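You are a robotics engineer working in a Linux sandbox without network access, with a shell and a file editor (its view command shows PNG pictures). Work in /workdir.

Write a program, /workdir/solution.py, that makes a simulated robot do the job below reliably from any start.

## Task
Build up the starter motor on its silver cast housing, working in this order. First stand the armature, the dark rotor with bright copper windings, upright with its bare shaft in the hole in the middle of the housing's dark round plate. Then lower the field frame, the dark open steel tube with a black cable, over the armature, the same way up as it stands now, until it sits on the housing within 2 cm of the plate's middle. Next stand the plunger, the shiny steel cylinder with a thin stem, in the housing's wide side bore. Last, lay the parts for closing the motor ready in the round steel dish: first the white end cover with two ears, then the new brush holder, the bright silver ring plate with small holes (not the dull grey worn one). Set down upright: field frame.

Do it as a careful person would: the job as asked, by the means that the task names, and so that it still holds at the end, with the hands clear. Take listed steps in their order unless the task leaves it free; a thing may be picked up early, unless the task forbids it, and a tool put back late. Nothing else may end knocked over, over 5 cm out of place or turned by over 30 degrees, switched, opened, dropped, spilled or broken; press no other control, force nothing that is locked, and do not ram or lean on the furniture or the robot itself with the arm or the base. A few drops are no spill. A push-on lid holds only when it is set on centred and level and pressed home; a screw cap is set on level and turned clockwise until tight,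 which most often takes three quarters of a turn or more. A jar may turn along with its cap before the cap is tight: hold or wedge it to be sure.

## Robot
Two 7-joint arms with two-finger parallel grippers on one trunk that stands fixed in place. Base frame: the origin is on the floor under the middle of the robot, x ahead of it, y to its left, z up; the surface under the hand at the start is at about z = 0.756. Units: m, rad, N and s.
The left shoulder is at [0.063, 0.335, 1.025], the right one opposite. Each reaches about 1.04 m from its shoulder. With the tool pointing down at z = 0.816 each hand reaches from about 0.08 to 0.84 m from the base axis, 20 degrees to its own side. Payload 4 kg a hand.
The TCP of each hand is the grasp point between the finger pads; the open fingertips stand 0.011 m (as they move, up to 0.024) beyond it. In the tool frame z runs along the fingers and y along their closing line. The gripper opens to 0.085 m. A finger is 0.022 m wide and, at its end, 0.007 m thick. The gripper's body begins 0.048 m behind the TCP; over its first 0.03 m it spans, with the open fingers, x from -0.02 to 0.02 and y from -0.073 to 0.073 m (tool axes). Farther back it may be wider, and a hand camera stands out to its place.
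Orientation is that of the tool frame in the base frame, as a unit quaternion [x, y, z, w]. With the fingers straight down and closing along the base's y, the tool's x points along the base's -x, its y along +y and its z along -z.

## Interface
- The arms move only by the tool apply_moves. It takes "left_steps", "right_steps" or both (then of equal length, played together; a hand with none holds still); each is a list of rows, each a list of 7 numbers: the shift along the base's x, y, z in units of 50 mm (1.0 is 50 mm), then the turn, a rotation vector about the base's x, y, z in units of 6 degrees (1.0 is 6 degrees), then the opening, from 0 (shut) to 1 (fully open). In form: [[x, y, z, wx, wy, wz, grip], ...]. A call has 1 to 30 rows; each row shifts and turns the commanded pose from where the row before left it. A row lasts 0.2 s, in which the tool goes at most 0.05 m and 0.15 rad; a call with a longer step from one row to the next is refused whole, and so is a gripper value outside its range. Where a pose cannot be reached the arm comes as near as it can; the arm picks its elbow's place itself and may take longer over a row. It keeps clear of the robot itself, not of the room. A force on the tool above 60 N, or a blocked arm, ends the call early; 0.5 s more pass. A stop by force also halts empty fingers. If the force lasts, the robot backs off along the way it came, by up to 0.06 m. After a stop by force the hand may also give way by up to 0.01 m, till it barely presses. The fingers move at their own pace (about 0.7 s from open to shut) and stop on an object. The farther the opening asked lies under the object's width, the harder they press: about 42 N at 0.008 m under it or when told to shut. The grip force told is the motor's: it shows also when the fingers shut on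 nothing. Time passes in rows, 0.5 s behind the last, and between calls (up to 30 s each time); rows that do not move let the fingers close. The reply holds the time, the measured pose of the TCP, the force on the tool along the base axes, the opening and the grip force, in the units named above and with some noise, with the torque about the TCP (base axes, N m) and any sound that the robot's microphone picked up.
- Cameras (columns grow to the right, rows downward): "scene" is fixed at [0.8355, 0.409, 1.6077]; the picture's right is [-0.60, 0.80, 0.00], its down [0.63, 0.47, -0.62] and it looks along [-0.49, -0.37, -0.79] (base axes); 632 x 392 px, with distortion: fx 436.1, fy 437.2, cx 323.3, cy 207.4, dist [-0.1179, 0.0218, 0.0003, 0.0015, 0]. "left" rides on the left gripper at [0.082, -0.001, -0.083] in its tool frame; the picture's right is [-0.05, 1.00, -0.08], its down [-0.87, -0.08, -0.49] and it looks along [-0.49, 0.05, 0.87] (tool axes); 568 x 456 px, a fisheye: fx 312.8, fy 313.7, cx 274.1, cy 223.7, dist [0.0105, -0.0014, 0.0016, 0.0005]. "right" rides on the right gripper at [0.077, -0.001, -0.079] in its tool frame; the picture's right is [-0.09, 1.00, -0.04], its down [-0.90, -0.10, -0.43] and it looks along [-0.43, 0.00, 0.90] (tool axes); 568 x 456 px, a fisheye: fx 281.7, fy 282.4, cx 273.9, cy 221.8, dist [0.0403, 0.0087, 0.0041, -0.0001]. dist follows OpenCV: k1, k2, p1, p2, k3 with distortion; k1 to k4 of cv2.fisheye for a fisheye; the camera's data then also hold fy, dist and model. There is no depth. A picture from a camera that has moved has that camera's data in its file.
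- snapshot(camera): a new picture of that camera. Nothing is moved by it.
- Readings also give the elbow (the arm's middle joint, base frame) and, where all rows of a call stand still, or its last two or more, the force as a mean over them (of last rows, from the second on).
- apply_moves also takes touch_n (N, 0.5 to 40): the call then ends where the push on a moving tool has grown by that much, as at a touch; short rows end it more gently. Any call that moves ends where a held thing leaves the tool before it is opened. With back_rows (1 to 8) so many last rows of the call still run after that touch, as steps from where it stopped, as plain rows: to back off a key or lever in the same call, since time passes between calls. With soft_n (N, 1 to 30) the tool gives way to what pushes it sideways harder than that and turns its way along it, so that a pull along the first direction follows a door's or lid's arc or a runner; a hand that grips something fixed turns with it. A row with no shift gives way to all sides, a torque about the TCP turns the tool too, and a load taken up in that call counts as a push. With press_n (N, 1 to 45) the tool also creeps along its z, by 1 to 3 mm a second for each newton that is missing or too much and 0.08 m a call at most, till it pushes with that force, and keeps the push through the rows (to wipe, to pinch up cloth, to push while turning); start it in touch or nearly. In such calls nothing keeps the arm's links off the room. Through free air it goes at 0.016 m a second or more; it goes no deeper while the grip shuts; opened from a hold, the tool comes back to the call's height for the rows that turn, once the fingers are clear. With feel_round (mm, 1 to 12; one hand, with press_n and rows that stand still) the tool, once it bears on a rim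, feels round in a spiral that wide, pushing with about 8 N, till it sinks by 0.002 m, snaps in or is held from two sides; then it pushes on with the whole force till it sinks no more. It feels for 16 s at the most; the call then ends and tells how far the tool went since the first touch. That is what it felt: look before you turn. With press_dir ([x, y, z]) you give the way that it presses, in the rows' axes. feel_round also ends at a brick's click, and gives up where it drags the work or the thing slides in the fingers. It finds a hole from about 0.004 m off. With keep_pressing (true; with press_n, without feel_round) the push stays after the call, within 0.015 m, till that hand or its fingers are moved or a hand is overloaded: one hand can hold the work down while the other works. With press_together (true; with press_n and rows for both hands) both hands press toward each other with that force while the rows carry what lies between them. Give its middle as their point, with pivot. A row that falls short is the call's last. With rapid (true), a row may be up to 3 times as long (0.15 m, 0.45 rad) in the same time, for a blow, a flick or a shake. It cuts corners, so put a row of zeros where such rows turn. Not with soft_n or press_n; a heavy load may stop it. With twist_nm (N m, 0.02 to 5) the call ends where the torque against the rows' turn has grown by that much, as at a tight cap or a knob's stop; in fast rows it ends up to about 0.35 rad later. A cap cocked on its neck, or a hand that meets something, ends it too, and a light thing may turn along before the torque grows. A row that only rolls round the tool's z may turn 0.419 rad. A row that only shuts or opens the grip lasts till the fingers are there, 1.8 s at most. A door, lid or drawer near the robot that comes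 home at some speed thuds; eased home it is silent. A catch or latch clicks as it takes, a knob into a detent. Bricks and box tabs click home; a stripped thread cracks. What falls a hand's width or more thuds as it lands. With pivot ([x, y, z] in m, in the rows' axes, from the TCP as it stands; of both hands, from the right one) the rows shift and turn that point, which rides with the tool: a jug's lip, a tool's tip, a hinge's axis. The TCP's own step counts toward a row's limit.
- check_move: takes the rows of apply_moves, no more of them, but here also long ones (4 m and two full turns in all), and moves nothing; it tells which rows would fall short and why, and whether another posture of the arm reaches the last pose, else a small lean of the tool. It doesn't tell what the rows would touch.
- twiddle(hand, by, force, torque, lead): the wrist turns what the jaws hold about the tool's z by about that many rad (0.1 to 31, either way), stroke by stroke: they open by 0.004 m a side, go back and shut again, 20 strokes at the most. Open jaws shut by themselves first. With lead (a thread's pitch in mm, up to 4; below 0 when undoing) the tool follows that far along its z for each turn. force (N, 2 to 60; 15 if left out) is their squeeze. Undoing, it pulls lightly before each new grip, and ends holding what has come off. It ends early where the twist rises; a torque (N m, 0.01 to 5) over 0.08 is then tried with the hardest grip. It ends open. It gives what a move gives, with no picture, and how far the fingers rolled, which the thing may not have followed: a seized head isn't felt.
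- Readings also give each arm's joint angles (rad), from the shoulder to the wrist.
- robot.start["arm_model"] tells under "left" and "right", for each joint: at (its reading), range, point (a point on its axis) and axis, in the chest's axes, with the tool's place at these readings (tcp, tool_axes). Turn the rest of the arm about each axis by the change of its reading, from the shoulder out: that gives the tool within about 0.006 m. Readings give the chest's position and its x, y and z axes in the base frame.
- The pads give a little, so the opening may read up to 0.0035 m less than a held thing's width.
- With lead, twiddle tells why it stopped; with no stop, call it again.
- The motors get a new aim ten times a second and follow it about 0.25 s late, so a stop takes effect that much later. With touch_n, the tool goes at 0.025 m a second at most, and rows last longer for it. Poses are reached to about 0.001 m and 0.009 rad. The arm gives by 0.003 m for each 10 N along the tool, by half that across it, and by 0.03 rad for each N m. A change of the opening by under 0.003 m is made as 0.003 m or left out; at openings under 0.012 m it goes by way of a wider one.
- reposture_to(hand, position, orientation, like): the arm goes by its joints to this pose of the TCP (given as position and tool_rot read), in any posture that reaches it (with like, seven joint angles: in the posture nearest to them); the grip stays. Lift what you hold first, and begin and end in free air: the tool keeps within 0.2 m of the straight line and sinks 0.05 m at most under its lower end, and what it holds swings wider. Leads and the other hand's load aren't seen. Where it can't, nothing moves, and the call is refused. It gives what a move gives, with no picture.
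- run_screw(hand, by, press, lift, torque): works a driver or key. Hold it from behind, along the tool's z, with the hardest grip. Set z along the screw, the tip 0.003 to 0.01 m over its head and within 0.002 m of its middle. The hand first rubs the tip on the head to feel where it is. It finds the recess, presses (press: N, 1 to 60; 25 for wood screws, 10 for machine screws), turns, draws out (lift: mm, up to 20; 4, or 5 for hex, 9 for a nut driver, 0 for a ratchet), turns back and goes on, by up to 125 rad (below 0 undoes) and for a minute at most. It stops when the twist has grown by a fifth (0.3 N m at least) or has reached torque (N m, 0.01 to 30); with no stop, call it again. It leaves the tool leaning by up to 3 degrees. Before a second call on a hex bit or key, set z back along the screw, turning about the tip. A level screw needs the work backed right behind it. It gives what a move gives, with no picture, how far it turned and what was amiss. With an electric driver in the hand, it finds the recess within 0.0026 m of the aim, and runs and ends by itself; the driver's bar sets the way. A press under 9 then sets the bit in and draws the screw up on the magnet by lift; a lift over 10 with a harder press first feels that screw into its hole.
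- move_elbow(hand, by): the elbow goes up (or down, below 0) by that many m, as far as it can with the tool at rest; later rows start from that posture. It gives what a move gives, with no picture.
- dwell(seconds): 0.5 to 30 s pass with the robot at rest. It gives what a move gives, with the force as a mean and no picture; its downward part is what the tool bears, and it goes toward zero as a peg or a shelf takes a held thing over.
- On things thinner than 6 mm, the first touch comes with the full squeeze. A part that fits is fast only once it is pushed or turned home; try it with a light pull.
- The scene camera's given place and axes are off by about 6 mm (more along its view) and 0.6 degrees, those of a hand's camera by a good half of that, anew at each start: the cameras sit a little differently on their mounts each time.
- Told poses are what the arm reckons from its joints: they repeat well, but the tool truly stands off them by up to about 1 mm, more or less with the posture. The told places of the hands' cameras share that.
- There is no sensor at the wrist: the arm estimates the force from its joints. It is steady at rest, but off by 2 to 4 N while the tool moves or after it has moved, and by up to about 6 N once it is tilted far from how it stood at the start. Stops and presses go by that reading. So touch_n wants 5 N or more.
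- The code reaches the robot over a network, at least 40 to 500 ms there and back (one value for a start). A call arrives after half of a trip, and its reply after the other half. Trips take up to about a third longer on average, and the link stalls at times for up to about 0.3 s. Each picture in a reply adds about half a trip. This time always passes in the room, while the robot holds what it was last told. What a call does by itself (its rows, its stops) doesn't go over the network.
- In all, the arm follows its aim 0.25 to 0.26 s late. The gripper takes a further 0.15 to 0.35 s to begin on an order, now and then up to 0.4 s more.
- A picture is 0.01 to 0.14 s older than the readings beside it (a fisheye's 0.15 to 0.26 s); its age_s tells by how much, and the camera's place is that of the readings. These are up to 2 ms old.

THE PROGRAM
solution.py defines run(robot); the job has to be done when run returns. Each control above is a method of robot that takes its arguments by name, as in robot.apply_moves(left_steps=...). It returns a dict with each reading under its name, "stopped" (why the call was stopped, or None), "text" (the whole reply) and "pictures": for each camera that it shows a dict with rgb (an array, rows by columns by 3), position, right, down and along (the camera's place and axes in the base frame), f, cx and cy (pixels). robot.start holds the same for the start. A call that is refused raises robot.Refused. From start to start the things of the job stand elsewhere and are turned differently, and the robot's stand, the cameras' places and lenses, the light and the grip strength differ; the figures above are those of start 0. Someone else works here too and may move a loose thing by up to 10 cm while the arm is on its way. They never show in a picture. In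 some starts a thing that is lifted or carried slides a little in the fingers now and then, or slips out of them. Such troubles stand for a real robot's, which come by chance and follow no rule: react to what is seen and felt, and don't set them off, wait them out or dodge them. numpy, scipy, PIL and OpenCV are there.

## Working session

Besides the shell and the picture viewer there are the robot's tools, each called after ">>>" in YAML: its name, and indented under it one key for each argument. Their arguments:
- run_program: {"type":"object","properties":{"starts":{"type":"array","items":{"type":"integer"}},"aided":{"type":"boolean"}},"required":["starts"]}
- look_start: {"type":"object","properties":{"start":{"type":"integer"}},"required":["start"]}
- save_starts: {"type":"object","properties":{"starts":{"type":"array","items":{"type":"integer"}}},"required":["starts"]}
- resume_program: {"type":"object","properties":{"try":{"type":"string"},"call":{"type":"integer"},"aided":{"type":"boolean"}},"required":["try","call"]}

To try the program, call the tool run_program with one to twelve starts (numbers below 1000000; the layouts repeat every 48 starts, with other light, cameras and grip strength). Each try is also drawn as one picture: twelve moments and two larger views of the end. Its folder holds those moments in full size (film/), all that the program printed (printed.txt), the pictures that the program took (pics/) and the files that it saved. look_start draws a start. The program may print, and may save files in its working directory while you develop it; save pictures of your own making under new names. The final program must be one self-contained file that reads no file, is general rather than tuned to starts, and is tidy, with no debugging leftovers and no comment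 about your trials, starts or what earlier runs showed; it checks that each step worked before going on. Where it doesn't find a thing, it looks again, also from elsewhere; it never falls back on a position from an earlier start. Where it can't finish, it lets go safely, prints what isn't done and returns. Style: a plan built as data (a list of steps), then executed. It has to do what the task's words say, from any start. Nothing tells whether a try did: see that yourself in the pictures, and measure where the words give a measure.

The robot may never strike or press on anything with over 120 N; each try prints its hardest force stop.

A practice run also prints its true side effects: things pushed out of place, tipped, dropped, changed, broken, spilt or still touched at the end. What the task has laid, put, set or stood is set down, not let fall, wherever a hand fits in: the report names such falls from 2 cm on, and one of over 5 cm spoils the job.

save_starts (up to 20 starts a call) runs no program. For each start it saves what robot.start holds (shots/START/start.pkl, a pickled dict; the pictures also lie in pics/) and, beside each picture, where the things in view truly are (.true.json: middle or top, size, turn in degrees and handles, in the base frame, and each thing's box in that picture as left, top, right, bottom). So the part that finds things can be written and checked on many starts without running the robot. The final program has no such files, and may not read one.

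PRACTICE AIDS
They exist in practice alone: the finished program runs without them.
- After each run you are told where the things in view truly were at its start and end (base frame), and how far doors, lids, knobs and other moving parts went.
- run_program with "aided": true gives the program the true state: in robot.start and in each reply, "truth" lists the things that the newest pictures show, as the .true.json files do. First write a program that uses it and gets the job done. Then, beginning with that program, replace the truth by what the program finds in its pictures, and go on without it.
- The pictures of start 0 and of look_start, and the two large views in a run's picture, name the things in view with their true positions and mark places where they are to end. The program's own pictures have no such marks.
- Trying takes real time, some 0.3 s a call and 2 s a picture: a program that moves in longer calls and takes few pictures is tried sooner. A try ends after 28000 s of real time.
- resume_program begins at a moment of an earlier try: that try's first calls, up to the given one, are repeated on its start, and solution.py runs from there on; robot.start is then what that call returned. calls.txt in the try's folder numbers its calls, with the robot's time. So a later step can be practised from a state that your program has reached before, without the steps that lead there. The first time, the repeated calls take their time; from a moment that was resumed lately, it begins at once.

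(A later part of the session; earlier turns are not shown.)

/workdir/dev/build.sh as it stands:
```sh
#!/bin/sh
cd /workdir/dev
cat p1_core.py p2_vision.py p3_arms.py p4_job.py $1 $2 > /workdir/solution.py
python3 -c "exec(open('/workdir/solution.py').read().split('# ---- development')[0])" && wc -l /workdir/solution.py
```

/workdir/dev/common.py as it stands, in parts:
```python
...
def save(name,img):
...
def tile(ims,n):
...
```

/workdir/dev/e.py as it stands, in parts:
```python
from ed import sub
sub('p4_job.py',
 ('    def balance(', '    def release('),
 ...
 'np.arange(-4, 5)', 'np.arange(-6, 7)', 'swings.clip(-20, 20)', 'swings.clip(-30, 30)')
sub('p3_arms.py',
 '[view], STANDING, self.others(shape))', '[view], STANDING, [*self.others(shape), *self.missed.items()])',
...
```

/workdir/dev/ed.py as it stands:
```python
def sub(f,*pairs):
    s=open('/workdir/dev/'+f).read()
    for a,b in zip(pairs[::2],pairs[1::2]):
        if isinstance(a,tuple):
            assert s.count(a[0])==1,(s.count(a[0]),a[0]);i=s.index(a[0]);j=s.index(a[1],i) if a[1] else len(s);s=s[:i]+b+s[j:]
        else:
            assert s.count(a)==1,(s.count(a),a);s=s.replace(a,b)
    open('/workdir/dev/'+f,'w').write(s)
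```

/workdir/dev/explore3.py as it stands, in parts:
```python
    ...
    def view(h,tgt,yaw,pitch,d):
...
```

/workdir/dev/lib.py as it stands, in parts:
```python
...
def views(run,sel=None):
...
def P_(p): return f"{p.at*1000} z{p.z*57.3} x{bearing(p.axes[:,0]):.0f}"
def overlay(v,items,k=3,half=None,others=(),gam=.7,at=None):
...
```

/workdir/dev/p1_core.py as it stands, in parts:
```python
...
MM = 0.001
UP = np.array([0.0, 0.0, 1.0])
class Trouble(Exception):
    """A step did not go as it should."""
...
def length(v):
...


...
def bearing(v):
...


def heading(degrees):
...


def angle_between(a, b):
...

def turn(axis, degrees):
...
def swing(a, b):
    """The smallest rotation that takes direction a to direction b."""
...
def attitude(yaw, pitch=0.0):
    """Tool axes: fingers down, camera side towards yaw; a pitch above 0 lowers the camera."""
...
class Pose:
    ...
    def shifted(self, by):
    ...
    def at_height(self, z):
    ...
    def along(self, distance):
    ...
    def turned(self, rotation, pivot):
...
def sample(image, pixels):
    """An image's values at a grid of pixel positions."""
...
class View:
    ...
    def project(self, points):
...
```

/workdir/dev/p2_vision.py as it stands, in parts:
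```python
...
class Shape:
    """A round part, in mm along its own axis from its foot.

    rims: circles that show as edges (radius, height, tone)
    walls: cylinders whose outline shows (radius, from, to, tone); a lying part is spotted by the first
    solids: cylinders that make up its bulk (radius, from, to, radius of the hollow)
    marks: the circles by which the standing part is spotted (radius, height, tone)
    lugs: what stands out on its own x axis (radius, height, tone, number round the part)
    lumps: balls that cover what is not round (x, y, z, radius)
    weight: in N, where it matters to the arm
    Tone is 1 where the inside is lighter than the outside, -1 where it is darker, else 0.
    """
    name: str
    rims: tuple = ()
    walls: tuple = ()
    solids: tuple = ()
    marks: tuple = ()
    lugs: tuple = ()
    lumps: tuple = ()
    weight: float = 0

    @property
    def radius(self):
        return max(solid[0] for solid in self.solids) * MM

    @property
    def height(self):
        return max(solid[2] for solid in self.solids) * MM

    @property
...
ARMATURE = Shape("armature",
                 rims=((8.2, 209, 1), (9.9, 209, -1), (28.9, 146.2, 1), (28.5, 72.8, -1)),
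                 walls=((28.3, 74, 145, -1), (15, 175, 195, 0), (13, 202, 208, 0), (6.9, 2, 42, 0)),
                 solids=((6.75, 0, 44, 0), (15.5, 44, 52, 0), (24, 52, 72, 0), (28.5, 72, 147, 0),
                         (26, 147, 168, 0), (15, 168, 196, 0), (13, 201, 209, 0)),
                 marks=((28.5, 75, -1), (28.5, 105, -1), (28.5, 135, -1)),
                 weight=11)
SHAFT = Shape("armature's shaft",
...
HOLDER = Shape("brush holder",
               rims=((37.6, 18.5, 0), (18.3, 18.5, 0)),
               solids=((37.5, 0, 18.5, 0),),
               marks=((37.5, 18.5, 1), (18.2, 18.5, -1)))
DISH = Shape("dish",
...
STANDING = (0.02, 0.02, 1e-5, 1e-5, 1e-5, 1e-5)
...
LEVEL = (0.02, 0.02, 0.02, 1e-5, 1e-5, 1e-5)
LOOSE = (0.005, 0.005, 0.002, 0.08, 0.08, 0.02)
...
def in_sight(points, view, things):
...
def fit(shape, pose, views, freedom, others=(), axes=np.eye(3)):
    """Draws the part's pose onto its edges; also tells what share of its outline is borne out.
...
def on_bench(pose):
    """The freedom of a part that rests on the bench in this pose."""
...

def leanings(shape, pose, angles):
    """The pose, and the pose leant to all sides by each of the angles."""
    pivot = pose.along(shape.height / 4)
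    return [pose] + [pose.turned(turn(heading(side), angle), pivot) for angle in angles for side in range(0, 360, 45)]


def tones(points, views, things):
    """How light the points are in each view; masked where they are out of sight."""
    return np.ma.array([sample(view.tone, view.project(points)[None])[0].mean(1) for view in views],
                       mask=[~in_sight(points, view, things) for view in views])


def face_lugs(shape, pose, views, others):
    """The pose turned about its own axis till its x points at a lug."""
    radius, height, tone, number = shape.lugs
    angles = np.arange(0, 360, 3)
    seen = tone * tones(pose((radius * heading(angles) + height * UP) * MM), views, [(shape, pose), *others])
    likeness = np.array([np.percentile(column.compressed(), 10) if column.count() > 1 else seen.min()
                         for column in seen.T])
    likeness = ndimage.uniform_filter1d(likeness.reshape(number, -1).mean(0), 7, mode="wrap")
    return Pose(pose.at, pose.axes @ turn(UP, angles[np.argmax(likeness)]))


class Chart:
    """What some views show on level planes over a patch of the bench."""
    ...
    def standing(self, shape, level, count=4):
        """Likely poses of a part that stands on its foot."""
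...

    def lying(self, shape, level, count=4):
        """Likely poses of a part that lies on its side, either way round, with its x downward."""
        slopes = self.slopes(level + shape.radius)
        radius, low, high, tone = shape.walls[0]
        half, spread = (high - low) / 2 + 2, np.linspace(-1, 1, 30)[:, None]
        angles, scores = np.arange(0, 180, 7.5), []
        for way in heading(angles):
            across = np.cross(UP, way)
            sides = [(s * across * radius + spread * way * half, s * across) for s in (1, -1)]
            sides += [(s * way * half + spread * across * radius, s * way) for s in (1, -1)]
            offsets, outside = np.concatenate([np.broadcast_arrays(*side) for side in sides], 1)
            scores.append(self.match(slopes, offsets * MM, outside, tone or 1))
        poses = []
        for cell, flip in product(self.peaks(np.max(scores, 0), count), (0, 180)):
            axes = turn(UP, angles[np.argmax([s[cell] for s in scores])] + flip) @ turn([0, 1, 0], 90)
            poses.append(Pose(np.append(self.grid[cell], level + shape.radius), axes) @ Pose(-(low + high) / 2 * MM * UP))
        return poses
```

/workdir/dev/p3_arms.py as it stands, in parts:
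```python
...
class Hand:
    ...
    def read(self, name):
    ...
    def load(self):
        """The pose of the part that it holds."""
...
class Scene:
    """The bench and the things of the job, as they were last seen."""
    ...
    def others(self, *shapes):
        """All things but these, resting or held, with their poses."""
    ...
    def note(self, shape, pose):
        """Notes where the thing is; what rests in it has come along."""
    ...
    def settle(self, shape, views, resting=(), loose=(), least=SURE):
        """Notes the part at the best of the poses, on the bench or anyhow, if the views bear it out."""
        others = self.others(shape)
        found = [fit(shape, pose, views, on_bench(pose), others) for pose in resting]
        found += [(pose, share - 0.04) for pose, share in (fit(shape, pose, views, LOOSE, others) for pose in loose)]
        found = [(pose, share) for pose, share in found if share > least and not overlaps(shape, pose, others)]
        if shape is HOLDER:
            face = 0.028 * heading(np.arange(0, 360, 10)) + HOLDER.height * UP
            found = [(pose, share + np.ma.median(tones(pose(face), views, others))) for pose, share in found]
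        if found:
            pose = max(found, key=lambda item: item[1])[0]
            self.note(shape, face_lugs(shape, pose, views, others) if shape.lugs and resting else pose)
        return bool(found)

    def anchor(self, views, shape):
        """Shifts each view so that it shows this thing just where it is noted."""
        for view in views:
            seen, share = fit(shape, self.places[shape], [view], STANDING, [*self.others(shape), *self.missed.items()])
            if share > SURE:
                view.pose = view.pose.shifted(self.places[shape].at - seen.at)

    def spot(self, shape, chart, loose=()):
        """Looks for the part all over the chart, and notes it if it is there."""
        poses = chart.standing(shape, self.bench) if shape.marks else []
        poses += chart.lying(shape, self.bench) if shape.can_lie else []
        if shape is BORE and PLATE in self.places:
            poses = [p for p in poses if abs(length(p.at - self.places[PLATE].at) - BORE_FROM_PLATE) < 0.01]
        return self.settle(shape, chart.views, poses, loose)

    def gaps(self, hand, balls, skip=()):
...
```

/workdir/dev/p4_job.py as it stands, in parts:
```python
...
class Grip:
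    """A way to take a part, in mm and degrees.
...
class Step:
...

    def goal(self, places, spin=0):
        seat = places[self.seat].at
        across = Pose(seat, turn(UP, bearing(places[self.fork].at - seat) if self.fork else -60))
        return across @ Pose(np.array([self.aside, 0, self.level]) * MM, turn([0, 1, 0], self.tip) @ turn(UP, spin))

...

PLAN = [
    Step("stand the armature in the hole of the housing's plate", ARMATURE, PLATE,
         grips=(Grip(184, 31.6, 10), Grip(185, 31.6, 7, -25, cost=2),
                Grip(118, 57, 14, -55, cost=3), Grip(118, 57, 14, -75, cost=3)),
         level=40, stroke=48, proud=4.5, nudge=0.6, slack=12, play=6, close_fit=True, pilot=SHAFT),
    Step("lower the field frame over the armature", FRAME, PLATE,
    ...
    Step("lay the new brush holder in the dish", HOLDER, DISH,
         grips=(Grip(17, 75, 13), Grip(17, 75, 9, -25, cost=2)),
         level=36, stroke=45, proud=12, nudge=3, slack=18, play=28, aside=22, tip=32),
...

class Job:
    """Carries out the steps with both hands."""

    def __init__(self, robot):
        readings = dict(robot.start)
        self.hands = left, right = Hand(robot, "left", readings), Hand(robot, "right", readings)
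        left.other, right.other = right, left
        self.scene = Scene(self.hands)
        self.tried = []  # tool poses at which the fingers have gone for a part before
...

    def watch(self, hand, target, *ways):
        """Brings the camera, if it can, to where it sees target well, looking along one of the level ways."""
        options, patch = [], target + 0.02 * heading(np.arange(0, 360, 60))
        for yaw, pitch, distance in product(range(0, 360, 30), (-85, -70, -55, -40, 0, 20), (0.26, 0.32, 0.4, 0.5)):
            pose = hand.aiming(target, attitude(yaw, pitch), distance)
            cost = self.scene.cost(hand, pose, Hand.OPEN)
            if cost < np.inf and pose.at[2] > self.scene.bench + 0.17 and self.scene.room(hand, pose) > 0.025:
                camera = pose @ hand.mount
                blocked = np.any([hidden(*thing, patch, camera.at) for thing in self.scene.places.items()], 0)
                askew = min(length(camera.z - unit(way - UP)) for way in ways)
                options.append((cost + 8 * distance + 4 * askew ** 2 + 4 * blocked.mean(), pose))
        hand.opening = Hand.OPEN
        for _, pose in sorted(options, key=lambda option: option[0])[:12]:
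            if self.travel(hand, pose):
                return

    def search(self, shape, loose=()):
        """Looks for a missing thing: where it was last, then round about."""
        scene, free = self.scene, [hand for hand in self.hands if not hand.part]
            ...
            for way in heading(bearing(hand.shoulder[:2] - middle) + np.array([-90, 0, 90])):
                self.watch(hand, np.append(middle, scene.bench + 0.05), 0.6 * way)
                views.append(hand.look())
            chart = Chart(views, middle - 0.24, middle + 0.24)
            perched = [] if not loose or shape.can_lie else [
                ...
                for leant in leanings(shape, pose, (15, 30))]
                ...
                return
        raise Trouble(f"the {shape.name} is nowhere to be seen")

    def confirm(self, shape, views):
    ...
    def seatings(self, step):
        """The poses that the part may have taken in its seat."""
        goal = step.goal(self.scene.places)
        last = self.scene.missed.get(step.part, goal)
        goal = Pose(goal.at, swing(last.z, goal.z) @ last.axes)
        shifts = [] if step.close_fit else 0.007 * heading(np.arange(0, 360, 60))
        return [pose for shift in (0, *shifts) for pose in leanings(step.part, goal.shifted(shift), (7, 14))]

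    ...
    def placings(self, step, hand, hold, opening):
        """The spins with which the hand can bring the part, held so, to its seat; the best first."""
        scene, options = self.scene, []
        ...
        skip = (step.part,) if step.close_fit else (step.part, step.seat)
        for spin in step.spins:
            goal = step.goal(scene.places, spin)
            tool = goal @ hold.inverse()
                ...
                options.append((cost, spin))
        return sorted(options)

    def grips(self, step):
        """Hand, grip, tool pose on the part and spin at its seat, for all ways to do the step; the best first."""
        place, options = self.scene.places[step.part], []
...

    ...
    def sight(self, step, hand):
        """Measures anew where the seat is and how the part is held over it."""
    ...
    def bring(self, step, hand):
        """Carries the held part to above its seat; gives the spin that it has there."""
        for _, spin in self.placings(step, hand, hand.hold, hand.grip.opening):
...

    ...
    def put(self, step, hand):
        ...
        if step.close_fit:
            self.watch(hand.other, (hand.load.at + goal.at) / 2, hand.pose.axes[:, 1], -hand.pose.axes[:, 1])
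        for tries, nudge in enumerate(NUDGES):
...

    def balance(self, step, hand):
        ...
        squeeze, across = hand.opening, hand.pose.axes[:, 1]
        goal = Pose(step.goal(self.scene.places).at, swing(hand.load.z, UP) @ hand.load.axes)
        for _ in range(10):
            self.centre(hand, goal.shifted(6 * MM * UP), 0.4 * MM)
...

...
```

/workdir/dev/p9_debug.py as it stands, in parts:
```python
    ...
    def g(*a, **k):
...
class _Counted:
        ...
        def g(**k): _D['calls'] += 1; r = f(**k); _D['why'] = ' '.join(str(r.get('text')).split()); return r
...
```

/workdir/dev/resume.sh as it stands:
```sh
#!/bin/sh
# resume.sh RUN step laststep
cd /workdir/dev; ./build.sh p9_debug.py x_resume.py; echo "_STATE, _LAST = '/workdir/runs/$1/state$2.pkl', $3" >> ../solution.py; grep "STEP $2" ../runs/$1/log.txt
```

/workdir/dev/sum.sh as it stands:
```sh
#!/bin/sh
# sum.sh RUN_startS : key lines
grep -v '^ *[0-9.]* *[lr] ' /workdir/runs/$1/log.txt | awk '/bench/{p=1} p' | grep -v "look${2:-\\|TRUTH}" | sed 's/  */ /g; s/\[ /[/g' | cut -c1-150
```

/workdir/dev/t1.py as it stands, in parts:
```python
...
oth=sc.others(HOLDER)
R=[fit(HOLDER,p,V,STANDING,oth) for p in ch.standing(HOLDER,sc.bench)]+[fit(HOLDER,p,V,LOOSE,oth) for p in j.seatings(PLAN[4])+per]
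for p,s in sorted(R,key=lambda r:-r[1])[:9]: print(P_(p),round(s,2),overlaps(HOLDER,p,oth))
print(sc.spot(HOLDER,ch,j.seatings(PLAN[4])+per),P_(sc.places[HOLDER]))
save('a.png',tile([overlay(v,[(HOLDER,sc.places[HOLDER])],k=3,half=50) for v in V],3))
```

```bash
cd /workdir/dev; cat > e1.py <<'E'
from ed import sub
sub('p2_vision.py',
'''               solids=((37.5, 0, 18.5, 0),),
               marks=((37.5, 18.5, 1), (18.2, 18.5, -1)))''',
'''               solids=((37.5, 16.5, 18.5, 18.3), (31, 0, 16.5, 21)),
               marks=((37.5, 18.5, 1), (18.2, 18.5, -1)),
               lugs=(27, 0, 1, 4),
               flips=True)''',
'''    weight: in N, where it matters to the arm
''','''    weight: in N, where it matters to the arm
    flips: whether it may as well lie on its flat top
''',
'''    weight: float = 0
''','''    weight: float = 0
    flips: bool = False
''',
'''else seen.min()
''','''else seen.data.min()
''',
'''    def lying(self, shape, level, count=4):''',
'''    def flipped(self, shape, level):
        """Likely poses of a part that lies on its flat top."""
        return [Pose(pose.along(shape.height), attitude(0)) for pose in self.standing(shape, level - shape.height)]

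    def lying(self, shape, level, count=4):''')
sub('p3_arms.py',
'''        poses += chart.lying(''','''        poses += chart.flipped(shape, self.bench) if shape.flips else []
        poses += chart.lying(''')
sub('p4_job.py',
('''    def goal(self, places, spin=0):''','''PLAN = ['''),
'''    def postures(self):
        """The ways in which the part may be turned at its goal, as poses in that goal's frame."""
        faces = [Pose(0 * UP)] + ([Pose(self.part.height * UP, attitude(0))] if self.part.flips else [])
        return [face @ Pose(0 * UP, turn(UP, spin)) for face in faces for spin in self.spins]

    def goal(self, places, posture):
        seat = places[self.seat].at
        across = Pose(seat, turn(UP, bearing(places[self.fork].at - seat) if self.fork else -60))
        return across @ Pose(np.array([self.aside, 0, self.level]) * MM, turn([0, 1, 0], self.tip)) @ posture

    def goal_near(self, places, pose):
        """The goal with the part turned as little as can be from this pose."""
        goal = max((self.goal(places, posture) for posture in self.postures()), key=lambda goal: goal.z @ pose.z)
        return Pose(goal.at, swing(pose.z, goal.z) @ pose.axes)

    def error(self, places):
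        """How far the part is off its goal, as a multiple of what is allowed."""
        pose = places[self.part]
        goal = self.goal_near(places, pose)
        return max(length(pose.at - goal.at) / MM / self.slack, angle_between(pose.z, goal.z) / self.play)


''',
'''Grip(17, 75, 9, -25, cost=2)),''','''Grip(17, 75, 9, -25, cost=2), Grip(7, 66, 7, 180, (0, 90, 180, 270))),''',
'''        goal = step.goal(self.scene.places)
        last = self.scene.missed.get(step.part, goal)
        goal = Pose(goal.at, swing(last.z, goal.z) @ last.axes)
''','''        goal = step.goal_near(self.scene.places, self.scene.missed.get(step.part, Pose(0 * UP)))
''',
'''        goal = Pose(step.goal(self.scene.places).at, swing(hand.load.z, UP) @ hand.load.axes)
''','''        goal = step.goal_near(self.scene.places, hand.load)
''',
'''        """The spins with which the hand can bring''','''        """The postures in which the hand can bring''',
'''        for spin in step.spins:
''','''        for spin in step.postures():
''',
'''        return sorted(options)
''','''        return sorted(options, key=lambda option: option[0])
''',
'''tool pose on the part and spin at its seat''','''tool pose on the part and posture at its seat''',
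'''gives the spin that it has there''','''gives the posture that it has there''')
import re
s=open('p4_job.py').read();i=s.index('class Job')
s=s[:i]+re.sub(r'\bspin\b','posture',s[i:]);open('p4_job.py','w').write(s)
E
python e1.py; grep -n "spin\|\.goal(" p4_job.py mock.py | cut -c1-170; python t1.py | tail -1
```

```text
p4_job.py:40:    and turned about its own axis by one of spins. It is lowered from stroke above that; the other
p4_job.py:58:    spins: tuple = ALL_ROUND
p4_job.py:67:        return [face @ Pose(0 * UP, turn(UP, spin)) for face in faces for spin in self.spins]
p4_job.py:76:        goal = max((self.goal(places, posture) for posture in self.postures()), key=lambda goal: goal.z @ pose.z)
p4_job.py:98:         level=18.5, stroke=68, proud=4, nudge=1, slack=8, play=8, spins=(0, 180), close_fit=True, fork=PLATE),
p4_job.py:102:         spins=(75, 90, 105, 255, 270, 285)),
p4_job.py:248:            goal = step.goal(scene.places, posture)
p4_job.py:277:            take, put = self.scene.places[step.part] @ tool, step.goal(self.scene.places, posture) @ tool
p4_job.py:332:            goal, part = step.goal(self.scene.places, posture), hand.load
p4_job.py:344:            tool = step.goal(self.scene.places, posture) @ hand.hold.inverse()
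p4_job.py:376:        goal = step.goal(self.scene.places, posture)
mock.py:46:            c2,spin=job.placings(st,h,h.hold,g.opening)[0];goal=st.goal(sc.places,spin)
True [431.3 197.  751.9] z[ 0.   0.  57.3] x-0
```

```bash
cd /workdir/dev; python - <<'E'
from ed import sub
sub('p3_arms.py','''        if shape is HOLDER:
''','''        if shape is HOLDER and shape not in self.missed:  # of two, the new one is the lighter
''')
sub('t1.py','for p in ch.standing(HOLDER,sc.bench)]','for p in ch.standing(HOLDER,sc.bench)+ch.flipped(HOLDER,sc.bench)]',"[:9]","[:6]",
"save('a.png',tile([overlay(v,[(HOLDER,sc.places[HOLDER])],k=3,half=50) for v in V],3))",
"""p=sc.places[HOLDER];g=np.stack(np.mgrid[-45:45:.25,-45:45:.25],-1)*MM
ims=[sample(v.rgb,v.project(p(np.dstack([g,np.zeros(g.shape[:2])])))) for v in V]
for i in ims:
    for r in (20,30,35): cv2.circle(i,(180,180),r*4,(255,0,0),1)
save('a.png',tile(ims,3))""")
E
python t1.py
```

```text
[419.5 408.1 764.8] z[ 1.7 -9.2 56.5] x-0 0.9 True
[423.  407.4 764.8] z[-5.9 -7.4 56.5] x-1 0.87 True
[416.  406.8 765.1] z[ 8.3 -6.2 56.3] x0 0.71 True
[431.3 197.  751.9] z[ 0.   0.  57.3] x-0 0.6 False
[432.4 203.6 766.4] z[ -1.8 -36.1  44.5] x-0 0.59 False
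[437.3 192.8 763.8] z[-17.    8.   54.1] x3 0.58 False
True [431.3 197.  751.9] z[ 0.   0.  57.3] x-0
```

```bash
cd /workdir/dev; cat >> t1.py <<'E'
for p in ch.flipped(HOLDER,sc.bench)+[Pose(np.array([.431,.197,sc.bench+.0185]),attitude(0))]:
    q,s=fit(HOLDER,p,V,STANDING,oth);print(P_(p),P_(q),s, P_(fit(HOLDER,p,V,LEVEL,oth)[0]),fit(HOLDER,p,V,LEVEL,oth)[1])
q=face_lugs(HOLDER,q,V,oth);print(P_(q))
ims=[sample(v.rgb,v.project(q(np.dstack([g,np.zeros(g.shape[:2])])))) for v in V]
for i in ims:
    for r in (20,30,35): cv2.circle(i,(180,180),r*4,(255,0,0),1)
save('a.png',tile(ims+[overlay(v,[(HOLDER,q)],k=4,half=45) for v in V],3))
E
python t1.py | tail -6
```

```text
[430.4 196.7 751.9] z[  0.    0.  -57.3] x0 [431.8 198.8 751.9] z[  0.   -0.  -57.3] x0 0.5618938138736886 [431.2 197.4 771.9] z[  0.    0.  -57.3] x0 0.8530423090922185
[412.4 406.7 751.9] z[  0.    0.  -57.3] x0 [412.4 406.7 751.9] z[  0.    0.  -57.3] x0 0.0 [412.4 406.7 751.9] z[  0.    0.  -57.3] x0 0.0
[458.4 384.7 751.9] z[  0.    0.  -57.3] x0 [456.9 388.6 751.9] z[  0.   -0.  -57.3] x0 0.0 [457.6 379.9 772.7] z[  0.   -0.  -57.3] x-0 0.0
[626.4 364.7 751.9] z[  0.    0.  -57.3] x0 [629.6 363.  751.9] z[  0.   -0.  -57.3] x-0 0.3368519911103331 [628.7 362.2 755.8] z[  0.   -0.  -57.3] x-0 0.32870908956972283
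[431.  197.  770.4] z[  0.    0.  -57.3] x0 [431.  197.3 770.4] z[  0.    0.  -57.3] x-0 0.8567353149567344 [431.2 197.4 772. ] z[  0.    0.  -57.3] x-0 0.8544817229819544
[431.  197.3 770.4] z[  0.    0.  -57.3] x-21
```

View /workdir/view/a.png

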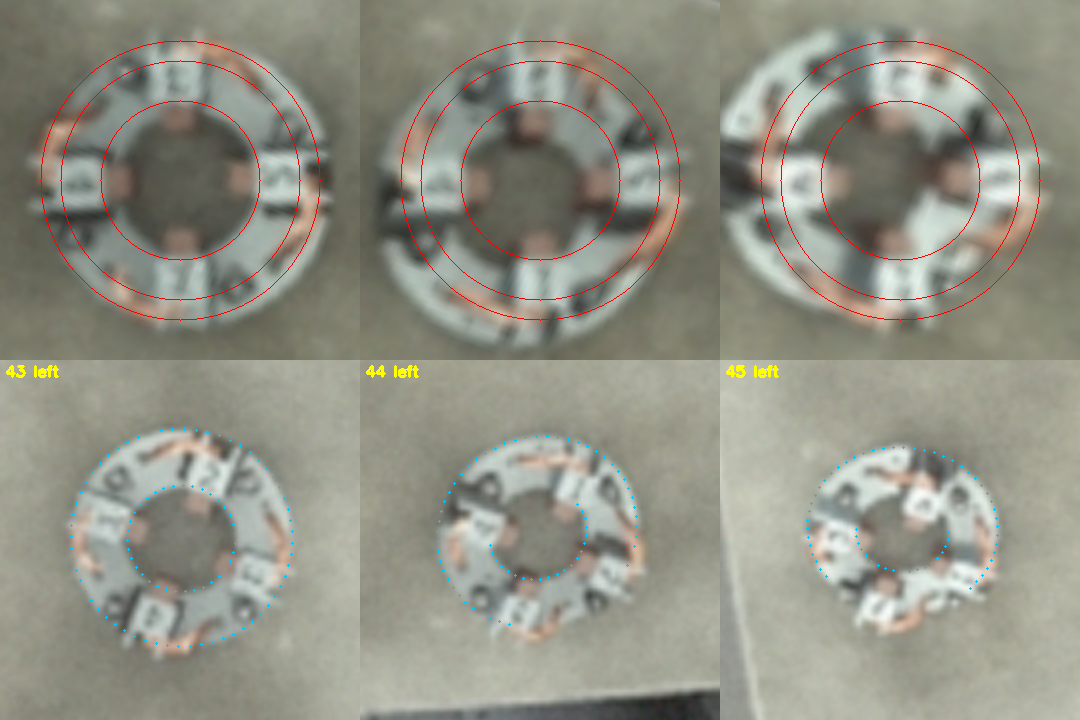

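```bash
cd /workdir/dev; python - <<'E'
from ed import sub
sub('p2_vision.py','''        return [Pose(pose.along(shape.height), attitude(0)) for pose in self.standing(shape, level - shape.height)]
''','''        sunk = self.standing(shape, level - shape.height)
        return [Pose(pose.at, attitude(0)).at_height(level + shape.height) for pose in sunk]
''')
sub('p4_job.py','Grip(7, 66, 7','Grip(7, 74, 7')
E
./resume.sh 031_start5 4 4
```

```text
1453 /workdir/solution.py
 407.1 STEP 4 brush holder call 206
```

>>> resume_program:
  try: "031_start5"
  call: 231
  aided: true

```text
start 5: the program ran to its end; ended at 528 s after 41 calls; force stops 0; side effects: none; picture: runs/032_start5/film.png
truly, at the start (base frame, m): armature middle [0.628, -0.272, 0.858], turned -54.0 degrees; housing bearing bore top [0.577, -0.117, 0.792], turned -88.0 degrees; field frame middle [0.601, 0.161, 0.82], turned 116.0 degrees; field frame seat top [0.577, -0.117, 0.834], turned -88.0 degrees; solenoid plunger middle [0.448, -0.218, 0.764], turned -86.0 degrees; plunger bore top [0.529, -0.012, 0.77], turned -88.0 degrees; end cover middle [0.642, 0.302, 0.772], turned -93.0 degrees; screw dish top [0.43, 0.382, 0.766], turned 96.0 degrees; brush holder middle [0.441, 0.103, 0.762], turned 50.0 degrees; drive housing middle [0.557, -0.071, 0.795], turned -88.0 degrees; number two carbon brush middle [0.425, 0.117, 0.761], slid to -0.0 (shut 0.0, open 0.007); number one carbon brush middle [0.455, 0.119, 0.761], slid to -0.0 (shut 0.0, open 0.007); steel parts dish middle [0.43, 0.382, 0.773], turned 96.0 degrees; field lead middle [0.616, 0.224, 0.794]
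truly, at the end (base frame, m): armature middle [0.577, -0.118, 0.898], turned -39.0 degrees; housing bearing bore top [0.577, -0.117, 0.792], turned -88.0 degrees; field frame middle [0.584, -0.111, 0.902], turned 42.0 degrees; field frame seat top [0.577, -0.117, 0.834], turned -88.0 degrees; solenoid plunger middle [0.53, -0.012, 0.821], turned -66.0 degrees; plunger bore top [0.529, -0.012, 0.77], turned -88.0 degrees; end cover middle [0.42, 0.4, 0.785], turned -135.0 degrees; screw dish top [0.43, 0.382, 0.766], turned 96.0 degrees; brush holder middle [0.442, 0.36, 0.796], turned -60.0 degrees; empty pail middle [0.508, 0.654, 0.872], turned 81.0 degrees; empty pail handle middle [0.52, 0.731, 0.903], turned to -0.0 degrees (shut 0.0, open 236.0); number three carbon brush middle [0.434, 0.375, 0.808], slid to -0.0 (shut 0.0, open 0.007); number four carbon brush middle [0.461, 0.37, 0.796], slid to -0.0 (shut 0.0, open 0.007); number two carbon brush middle [0.424, 0.349, 0.796], slid to -0.0 (shut 0.0, open 0.007); steel parts dish middle [0.43, 0.382, 0.773], turned 96.0 degrees; number one carbon brush middle [0.451, 0.345, 0.784], slid to -0.0 (shut 0.0, open 0.007)
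truly, parts that move: number two carbon brush slides from 0 (shut) to 7 (open) mm: -0 at the start, -0 to -0 on the way, -0 at the end; number one carbon brush slides from 0 (shut) to 7 (open) mm: -0 at the start, -0 to -0 on the way, -0 at the end; empty pail handle turns from 0 (shut) to 236 (open) degrees: -0 at the start, -0 to -0 on the way, -0 at the end; number four carbon brush slides from 0 (shut) to 7 (open) mm: -0 at the start, -0 to -0 on the way, -0 at the end; number three carbon brush slides from 0 (shut) to 7 (open) mm: -0 at the start, -0 to -0 on the way, -0 at the end; shift lever turns from 0 (shut) to 25 (open) degrees: -0 at the start, -0 to -0 on the way, -0 at the end
done: stand the armature in the hole of the housing's plate
done: lower the field frame over the armature
done: stand the plunger in the side bore
done: lay the end cover in the dish
lay the new brush holder in the dish: the brush holder is not where it was
done: lay the new brush holder in the dish
```

```bash
cd /workdir/dev; ./sum.sh 032_start5 " " | tail -22 | cut -c1-140
```

```text
 452.1 ERROR field frame 0.21
 452.1 STEP 2 plunger call 2
 452.1 ERROR plunger 0.46
 452.1 STEP 3 end cover call 2
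 452.1 ERROR end cover 0.03
 452.1 STEP 4 brush holder call 2
 462.7 GRIP brush holder left 17 0 [441.3 103. 770.4] z[-0. 0. -57.3] x-30 1.9s
 462.7 TROUBLE the brush holder is not where it was [0.09]
 462.7 SEARCH brush holder
 477.6 settle brush holder [431.4 197.7 770.4] z[0. -0. -57.3] x-21 [0.83, 0.62, 0.58, 0.58, 0.57, 0.57] 4.1s
 477.6 TRUTH brush holder [0.431, 0.197, 0.762] -22.0 180 [0.752, 0.771]
 493.0 GRIP brush holder left 7 180 [431.4 197.7 771.3] z[0. -0. -57.3] x-21 0.2s
 493.0 confirm brush holder [0.69] [-1.6 -0.5 0. ]
 493.0 TRUTH brush holder [0.431, 0.197, 0.762] -22.0 180 [0.752, 0.771]
 509.9 confirm dish [0.81] [-0.3 0.5 0. ]
 509.9 TRUTH steel parts dish [0.43, 0.382, 0.773] 96.0 0 [0.752, 0.794]
 509.9 hold [-1. 0.3 0.7] z[0. 0.1 57.3] x0 -> [1.2 0.6 9.7] z[-1.4 0.1 57.3] x0 [0.68, 0.65, 0.6, 0.6, 0.59, 0.58]
 509.9 TRUTH brush holder [0.442, 0.363, 0.854] -60.0 148 [0.826, 0.882]
 523.5 settle brush holder [445.1 356.2 805.5] z[-16.6 25.1 -48.8] x-61 [0.79, 0.79, 0.78, 0.78, 0.78, 0.77] 1.0s
 523.5 TRUTH brush holder [0.442, 0.36, 0.796] -60.0 145 [0.766, 0.825]
 523.5 ERROR brush holder 0.13
 528.4 END
```

```bash
cd /workdir/dev; ./resume.sh 028_start20 0 1; tail -2 ../runs/028_start20/calls.txt
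```

```text
1453 /workdir/solution.py
  56.8 STEP 0 armature call 33
148 260.0 s check_move
149 262.6 s apply_moves
```

>>> resume_program:
  try: "028_start20"
  call: 149
  aided: true

```text
start 20: the program ran to its end; ended at 1062 s after 532 calls; force stops 0; side effects: none; picture: runs/033_start20/film.png
truly, at the start (base frame, m): armature middle [0.576, -0.396, 0.864], turned 177.0 degrees; housing bearing bore top [0.546, -0.154, 0.799], turned -92.0 degrees; field frame middle [0.561, 0.066, 0.826], turned -158.0 degrees; field frame seat top [0.546, -0.154, 0.841], turned -92.0 degrees; solenoid plunger middle [0.411, -0.246, 0.77], turned -91.0 degrees; plunger bore top [0.507, -0.046, 0.777], turned -92.0 degrees; end cover middle [0.635, 0.26, 0.778], turned -97.0 degrees; screw dish top [0.429, 0.355, 0.773], turned -78.0 degrees; brush holder middle [0.389, -0.141, 0.768], turned 169.0 degrees; field lead middle [0.498, 0.084, 0.8]; number two carbon brush middle [0.385, -0.161, 0.767], slid to -0.0 (shut 0.0, open 0.007); drive housing middle [0.53, -0.107, 0.802], turned -92.0 degrees; number three carbon brush middle [0.409, -0.145, 0.767], slid to -0.0 (shut 0.0, open 0.007); steel parts dish middle [0.429, 0.355, 0.78], turned -78.0 degrees; shift lever middle [0.51, -0.056, 0.793], turned to -0.0 degrees (shut 0.0, open 25.0)
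truly, at the end (base frame, m): armature middle [0.568, -0.269, 0.813], turned -168.0 degrees; housing bearing bore top [0.545, -0.151, 0.799], turned -93.0 degrees; field frame middle [0.561, 0.066, 0.826], turned -158.0 degrees; field frame seat top [0.545, -0.151, 0.841], turned -93.0 degrees; solenoid plunger middle [0.411, -0.246, 0.77], turned -91.0 degrees; plunger bore top [0.506, -0.042, 0.777], turned -93.0 degrees; end cover middle [0.635, 0.26, 0.778], turned -97.0 degrees; screw dish top [0.429, 0.355, 0.773], turned -78.0 degrees; brush holder middle [0.389, -0.141, 0.768], turned 169.0 degrees; empty pail middle [0.491, 0.701, 0.876], turned 57.0 degrees; empty pail handle middle [0.532, 0.765, 0.906], turned to -0.0 degrees (shut 0.0, open 236.0); steel parts dish middle [0.429, 0.355, 0.78], turned -78.0 degrees
truly, parts that move: number two carbon brush slides from 0 (shut) to 7 (open) mm: -0 at the start, -0 to -0 on the way, -0 at the end; number three carbon brush slides from 0 (shut) to 7 (open) mm: -0 at the start, -0 to -0 on the way, -0 at the end; shift lever turns from 0 (shut) to 25 (open) degrees: -0 at the start, -0 to -0 on the way, -0 at the end; empty pail handle turns from 0 (shut) to 236 (open) degrees: -0 at the start, -0 to -0 on the way, -0 at the end; number four carbon brush slides from 0 (shut) to 7 (open) mm: -0 at the start, -0 to -0 on the way, -0 at the end; number one carbon brush slides from 0 (shut) to 7 (open) mm: -0 at the start, -0 to -0 on the way, -0 at the end; scrap pail handle turns from 0 (shut) to 236 (open) degrees: -0 at the start, -0 to -0 on the way, -0 at the end
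stand the armature in the hole of the housing's plate: the armature is not where it was
stand the armature in the hole of the housing's plate: the armature is nowhere to be seen
stand the armature in the hole of the housing's plate: the armature is nowhere to be seen
stand the armature in the hole of the housing's plate: the armature is nowhere to be seen
stand the armature in the hole of the housing's plate: the armature is nowhere to be seen
stand the armature in the hole of the housing's plate: the armature is nowhere to be seen
stand the armature in the hole of the housing's plate: the armature is nowhere to be seen
giving up: it did not work in 6 attempts
not done: stand the armature in the hole of the housing's plate
not done: lower the field frame over the armature
```

```bash
cd /workdir/dev; ./sum.sh 033_start20 " " | grep -v "frame seat" | head -60 | cut -c1-140
```

```text
 262.6 bench 0.7588316442906574
 262.6 STEP 0 armature call 2
 273.4 GRIP armature right 184 0 [575.8 -395.7 955.7] z[0. 0. -57.3] x-0 1.2s
 273.4 TROUBLE the armature is not where it was [0.05]
 273.4 SEARCH armature
 286.1 settle armature False [0.3, 0.28, 0.28, 0.28, 0.28, 0.27] 1.2s
 286.1 TRUTH armature [0.568, -0.269, 0.813] -168.0 114 [0.738, 0.888]
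 300.4 settle armature False [0.48, 0.45, 0.42, 0.4, 0.39, 0.38] 1.2s
 300.4 TRUTH armature [0.568, -0.269, 0.813] -168.0 114 [0.738, 0.888]
 313.9 settle armature False [0.49, 0.45, 0.43, 0.37, 0.36, 0.36] 1.1s
 313.9 TRUTH armature [0.568, -0.269, 0.813] -168.0 114 [0.738, 0.888]
 327.7 settle armature False [0.31, 0.29, 0.28, 0.28, 0.26, 0.25] 1.2s
 327.7 TRUTH armature [0.568, -0.269, 0.813] -168.0 114 [0.738, 0.888]
 346.2 settle armature False [0.33, 0.3, 0.3, 0.29, 0.28, 0.28] 1.2s
 346.2 TRUTH armature [0.568, -0.269, 0.813] -168.0 114 [0.738, 0.888]
 356.3 settle armature False [0.3, 0.29, 0.29, 0.29, 0.28, 0.27] 0.6s
 356.3 TRUTH armature [0.568, -0.269, 0.813] -168.0 114 [0.738, 0.888]
 365.7 settle armature False [0.4, 0.3, 0.28, 0.27, 0.25, 0.25] 0.6s
 365.7 TRUTH armature [0.568, -0.269, 0.813] -168.0 114 [0.738, 0.888]
 383.3 settle armature False [0.49, 0.44, 0.39, 0.34, 0.33, 0.32] 1.2s
 383.3 TRUTH armature [0.568, -0.269, 0.813] -168.0 114 [0.738, 0.888]
 398.9 settle armature False [0.41, 0.4, 0.38, 0.37, 0.36, 0.36] 1.1s
 398.9 TRUTH armature [0.568, -0.269, 0.813] -168.0 114 [0.738, 0.888]
 398.9 TROUBLE the armature is nowhere to be seen []
 398.9 SEARCH armature
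 416.6 settle armature False [0.32, 0.29, 0.29, 0.28, 0.26, 0.26] 1.3s
 416.6 TRUTH armature [0.568, -0.269, 0.813] -168.0 114 [0.738, 0.888]
 430.9 settle armature False [0.47, 0.44, 0.43, 0.42, 0.4, 0.4] 1.2s
 430.9 TRUTH armature [0.568, -0.269, 0.813] -168.0 114 [0.738, 0.888]
 444.4 settle armature False [0.48, 0.43, 0.41, 0.41, 0.38, 0.38] 1.0s
 444.4 TRUTH armature [0.568, -0.269, 0.813] -168.0 114 [0.738, 0.888]
 458.1 settle armature False [0.31, 0.29, 0.28, 0.27, 0.26, 0.25] 1.2s
 458.1 TRUTH armature [0.568, -0.269, 0.813] -168.0 114 [0.738, 0.888]
 476.6 settle armature False [0.34, 0.31, 0.3, 0.29, 0.28, 0.28] 1.1s
 476.6 TRUTH armature [0.568, -0.269, 0.813] -168.0 114 [0.738, 0.888]
 486.7 settle armature False [0.33, 0.31, 0.29, 0.28, 0.26, 0.24] 0.6s
 486.7 TRUTH armature [0.568, -0.269, 0.813] -168.0 114 [0.738, 0.888]
 495.9 settle armature False [0.39, 0.32, 0.31, 0.3, 0.28, 0.28] 0.6s
 495.9 TRUTH armature [0.568, -0.269, 0.813] -168.0 114 [0.738, 0.888]
 513.7 settle armature False [0.43, 0.41, 0.39, 0.37, 0.37, 0.35] 1.1s
 513.7 TRUTH armature [0.568, -0.269, 0.813] -168.0 114 [0.738, 0.888]
 529.2 settle armature False [0.44, 0.41, 0.4, 0.39, 0.38, 0.38] 1.2s
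 529.2 TRUTH armature [0.568, -0.269, 0.813] -168.0 114 [0.738, 0.888]
 529.2 TROUBLE the armature is nowhere to be seen []
 529.2 SEARCH armature
 547.0 settle armature False [0.34, 0.3, 0.3, 0.3, 0.27, 0.27] 1.2s
 547.0 TRUTH armature [0.568, -0.269, 0.813] -168.0 114 [0.738, 0.888]
 561.2 settle armature False [0.45, 0.43, 0.43, 0.42, 0.41, 0.4] 1.2s
 561.2 TRUTH armature [0.568, -0.269, 0.813] -168.0 114 [0.738, 0.888]
 574.8 settle armature False [0.45, 0.44, 0.42, 0.4, 0.39, 0.37] 1.1s
 574.8 TRUTH armature [0.568, -0.269, 0.813] -168.0 114 [0.738, 0.888]
 588.6 settle armature False [0.3, 0.27, 0.27, 0.26, 0.26, 0.25] 1.2s
 588.6 TRUTH armature [0.568, -0.269, 0.813] -168.0 114 [0.738, 0.888]
 607.1 settle armature False [0.32, 0.31, 0.29, 0.28, 0.27, 0.27] 1.2s
 607.1 TRUTH armature [0.568, -0.269, 0.813] -168.0 114 [0.738, 0.888]
 617.2 settle armature False [0.32, 0.31, 0.29, 0.28, 0.26, 0.24] 0.6s
 617.2 TRUTH armature [0.568, -0.269, 0.813] -168.0 114 [0.738, 0.888]
 626.5 settle armature False [0.38, 0.28, 0.28, 0.26, 0.25, 0.25] 0.6s
 626.5 TRUTH armature [0.568, -0.269, 0.813] -168.0 114 [0.738, 0.888]
 644.3 settle armature False [0.43, 0.38, 0.34, 0.32, 0.31, 0.31] 1.1s
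```

```bash
cd /workdir/dev; cat > t1.py <<'E'
from lib import *
ims=[]
FREE=(0.02,0.02,0.02,.3,.3,.3)
for sel in ([1,2,3],[4,5,6],[7,8,9]):
    V=views('033_start20',sel);b=V[0].bench;oth=[(s,p) for s,p in V[0].places.items()]
    mid=np.array([.576,-.33]);ch=Chart(V,mid-.24,mid+.24);t=time.time()
    C=[]
    for lv in (0.012,.035):
        for p in ch.lying(ARMATURE,b+lv,2):
            for a in (-30,-15,15,30): C.append(p.turned(turn(p.axes[:,1],a),p.along(ARMATURE.height/2)))
    R=sorted((fit(ARMATURE,p,V,FREE,oth) for p in C),key=lambda r:-r[1])
    print([(P_(p),round(s,2)) for p,s in R[:3]],time.time()-t)
    q,s=fit(ARMATURE,R[0][0],V,FREE,oth);print(P_(q),q.along(.105),s)
    if len(ims)<6: ims+=[overlay(v,[(ARMATURE,q)],k=2,half=95,others=oth) for v in V]
save('a.png',tile(ims,3))
E
python t1.py
```

```text
[('[ 556.5 -173.5  856.3] z[  6.2 -51.5 -24.4] x97', 0.57), ('[ 557.  -178.7  854.6] z[  6.2 -51.3 -24.8] x97', 0.55), ('[ 582.  -371.9  770.9] z[-7.2 52.9 20.8] x97', 0.5)] 1.4348583221435547
[ 556.5 -174.2  856.2] z[  6.2 -51.4 -24.5] x97 [ 0.6 -0.3  0.8] 0.5685473669082464
[('[ 554.4 -167.   839. ] z[  6.6 -53.6 -19.2] x98', 0.6), ('[ 554.5 -166.6  839.4] z[  6.5 -53.6 -19.2] x97', 0.6), ('[ 581.1 -370.8  765.6] z[-6.9 52.2 22.6] x97', 0.58)] 1.4073596000671387
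[ 554.6 -166.6  839.7] z[  6.5 -53.6 -19. ] x98 [ 0.6 -0.3  0.8] 0.6260234851552716
[('[ 580.5 -367.8  766.8] z[-6.7 51.2 24.8] x97', 0.68), ('[ 572.6 -330.8  850.6] z[ -4.7  54.4 -17.3] x-90', 0.66), ('[ 555.9 -171.   851.4] z[  6.3 -52.9 -21.2] x98', 0.64)] 1.382735252380371
[ 580.3 -367.5  766.2] z[-6.6 51.1 25. ] x97 [ 0.6 -0.3  0.8] 0.6702077768523631
```

View /workdir/view/a.png

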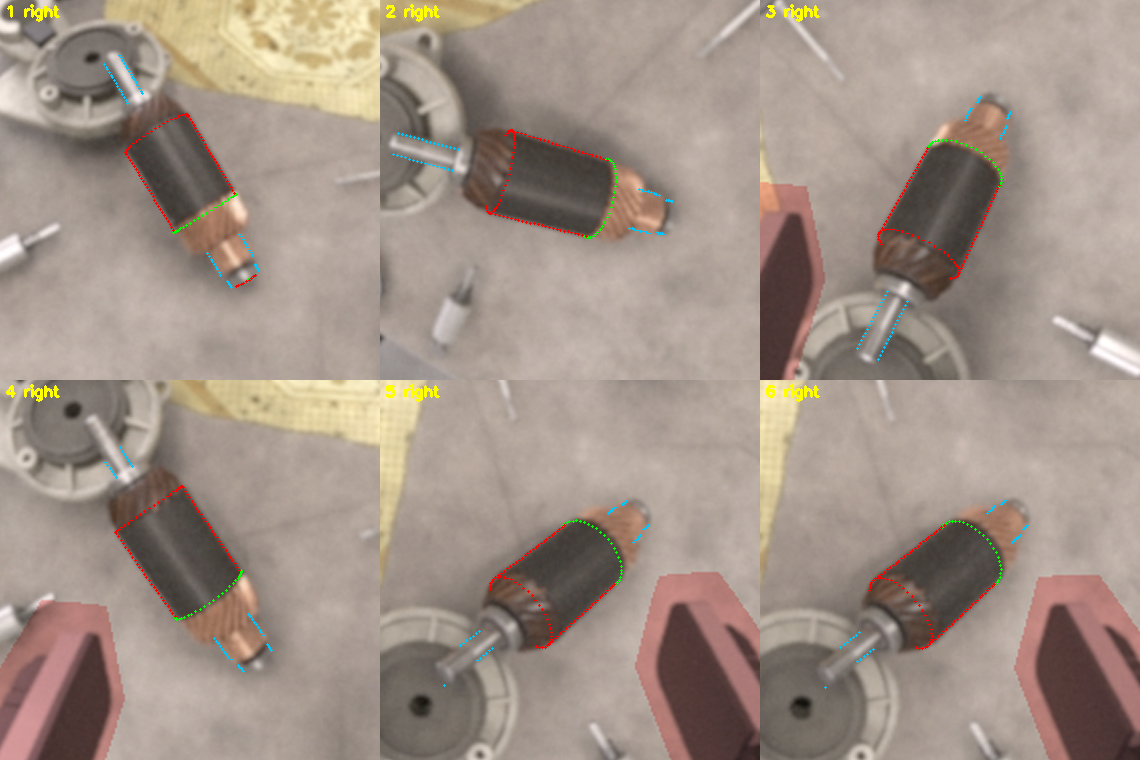

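```bash
cd /workdir/dev; cat > e1.py <<'E'
from ed import sub
sub('p2_vision.py',
'''    lumps: balls that cover''','''    tint: a circle whose colour tells it from its like (radius, height, weights of red, green and blue)
    lumps: balls that cover''',
'''    lumps: tuple = ()
''','''    tint: tuple = ()
    lumps: tuple = ()
''',
'''                 weight=11)''','''                 tint=(5, 180, 0.6, -0.3, -0.3),
                 weight=11)''',
'''               flips=True)''','''               tint=(28, 18.5, 0.3, 0.3, 0.3),
               flips=True)''',
('''def tones(points, views, things):''','''def face_lugs('''),
'''def tones(points, views, things, colour=(1, 1, 1)):
    """How much of the colour the points have in each view; masked where they are out of sight."""
    return np.ma.array([sample(view.tone, view.project(points)[None])[0] @ colour for view in views],
                       mask=[~in_sight(points, view, things) for view in views])


def tinge(shape, pose, views, others):
    """How much of its tint the part would have at this pose."""
    radius, height, *colour = shape.tint
    seen = tones(pose((radius * heading(np.arange(0, 360, 10)) + height * UP) * MM), views, others, colour)
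    return np.median(seen.compressed()) if seen.count() else 0


''',
'''        return poses
''','''        return poses

    def propped(self, shape, level):
        """Likely poses of a part that has come to rest on or against something."""
        poses = self.lying if shape.can_lie else self.standing
        return [leant for above in (0.014, 0.035) for pose in poses(shape, level + above, 2)
                for leant in leanings(pose, pose.along(shape.height / 2), (15, 30))]
''',
'''def leanings(shape, pose, angles):
    """The pose, and the pose leant to all sides by each of the angles."""
    pivot = pose.along(shape.height / 4)
''','''def leanings(pose, pivot, angles):
    """The pose, and the pose leant to all sides by each of the angles."""
''')
sub('p3_arms.py',
('''        if shape is HOLDER and''','''        if found:'''),
'''        if shape.tint:
            found = [(pose, share + tinge(shape, pose, views, others)) for pose, share in found]
''',
'''        return self.settle(shape, chart.views, poses, loose)
''','''        propped = chart.propped(shape, self.bench) if loose else []
        return self.settle(shape, chart.views, poses, [*loose, *propped])
''')
sub('p4_job.py',
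('''            chart = Chart(views, middle - 0.24''','''                return
        raise Trouble(f"the {shape.name} is nowhere'''),
'''            if scene.spot(shape, Chart(views, middle - 0.24, middle + 0.24), loose):
''',
'''        return [pose for shift in (0, *shifts) for pose in leanings(step.part, goal.shifted(shift), (7, 14))]''',
'''        poses = leanings(goal, goal.along(step.part.height / 4), (7, 14))
        return [pose.shifted(shift) for pose in poses for shift in (0, *shifts)]''',
'''                self.watch(hand, np.append(middle, scene.bench + 0.05), 0.6 * way)
''','''                self.watch(hand, np.append(middle, scene.bench + 0.05), [0.6 * way], views)
''',
'''    def watch(self, hand, target, *ways):
        """Brings the camera, if it can, to where it sees target well, looking along one of the level ways."""
''','''    def watch(self, hand, target, ways, taken=()):
        """Brings the camera, if it can, to see target well: along one of the level ways, unlike the views taken."""
''',
'''                options.append((cost + 8 * distance''','''                cost += sum(5 for view in taken if length(view.pose.at - camera.at) < 0.12)
                options.append((cost + 8 * distance''',
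'''hand.pose.axes[:, 1], -hand.pose.axes[:, 1])''','''np.outer((1, -1), hand.pose.axes[:, 1]))''')
E
python e1.py; cat > t1.py <<'E'
from lib import *
for run,sh,mid,S in (('033_start20',ARMATURE,[.576,-.33],([1,2,3],[4,5,6],[7,8,9],[22,23,24])),('031_start5',HOLDER,[.44,.29],([43,44,45],))):
  for sel in S:
    V=views(run,sel);sc=Scene([]);sc.bench=V[0].bench;sc.places=dict(V[0].places);j=Job.__new__(Job);j.scene=sc;t=time.time()
    st=[s for s in PLAN if s.part is sh][0];mid=np.array(mid)
    ok=sc.spot(sh,Chart(V,mid-.24,mid+.24),j.seatings(st))
    p=ok and sc.places[sh]
    print(ok and (P_(p),fit(sh,p,V,LOOSE,sc.others(sh))[1],tinge(sh,p,V,sc.others(sh))),time.time()-t)
E
python t1.py
```

```text
('[ 556.3 -173.6  857.6] z[  6.3 -51.6 -24.2] x97', 0.5780769501503628, np.float64(0.25722563266754145)) 7.178504943847656
('[ 554.5 -165.8  835.9] z[  6.5 -54.  -18.1] x122', 0.6223700297683917, np.float64(0.2618021249771118)) 6.962474822998047
('[ 555.6 -173.5  856.7] z[  6.5 -52.5 -21.9] x76', 0.6398583126621451, np.float64(0.21888313293457035)) 6.500062465667725
('[ 592.  -380.4  777.6] z[-13.7  54.3  12.2] x112', 0.7429934261576518, 0) 6.604841232299805
('[431.  197.3 770.4] z[  0.    0.  -57.3] x-21', 0.8734273289009322, np.float64(4.637628221511841)) 4.203392744064331
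```

```bash
cd /workdir/dev; cat > e1.py <<'E'
from ed import sub
sub('p2_vision.py',
('''def leanings(pose, pivot, angles):''','''def tones('''),
'''def leanings(pose, pivot, angles):
    """The pose, and the pose leant by each of the angles: to all sides or, if it lies, end over end."""
    axes = heading(np.arange(0, 360, 45)) if on_bench(pose) is STANDING else np.outer((1, -1), pose.axes[:, 1])
    return [pose] + [pose.turned(turn(axis, angle), pivot) for angle in angles for axis in axes]


''',
'''if seen.count() else 0
''','''if seen.count() else -np.inf
''')
sub('p3_arms.py',
('''        if shape.tint:''','''    def anchor('''),
'''        if shape.tint:
            found = [(pose, share + tinge(shape, pose, views, others)) for pose, share in found]
        pose, score = max(found, key=lambda item: item[1], default=(None, 0))
        if score > 0:
            self.note(shape, face_lugs(shape, pose, views, others) if shape.lugs and resting else pose)
        return score > 0

''')
E
python e1.py; python t1.py; ./resume.sh 028_start20 0 1
```

```text
('[ 556.3 -173.3  857.6] z[  6.2 -51.7 -23.9] x101', 0.578877386941966, np.float64(0.25447168350219723)) 2.9484734535217285
('[ 556.6 -174.4  855.5] z[  6.2 -52.3 -22.7] x101', 0.5858087222015202, np.float64(0.2645664453506471)) 3.010158061981201
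('[ 555.4 -175.   862. ] z[  6.6 -51.5 -24.3] x98', 0.6307578657348922, np.float64(0.2255634784698486)) 2.7840795516967773
('[ 590.  -387.8  772.2] z[-10.6  54.   16. ] x128', 0.7586701386804687, np.float64(0.043837523460388106)) 2.827911376953125
('[431.  197.3 770.4] z[  0.    0.  -57.3] x-21', 0.8734273289009322, np.float64(4.637628221511841)) 4.165045499801636
1468 /workdir/solution.py
  56.8 STEP 0 armature call 33
```

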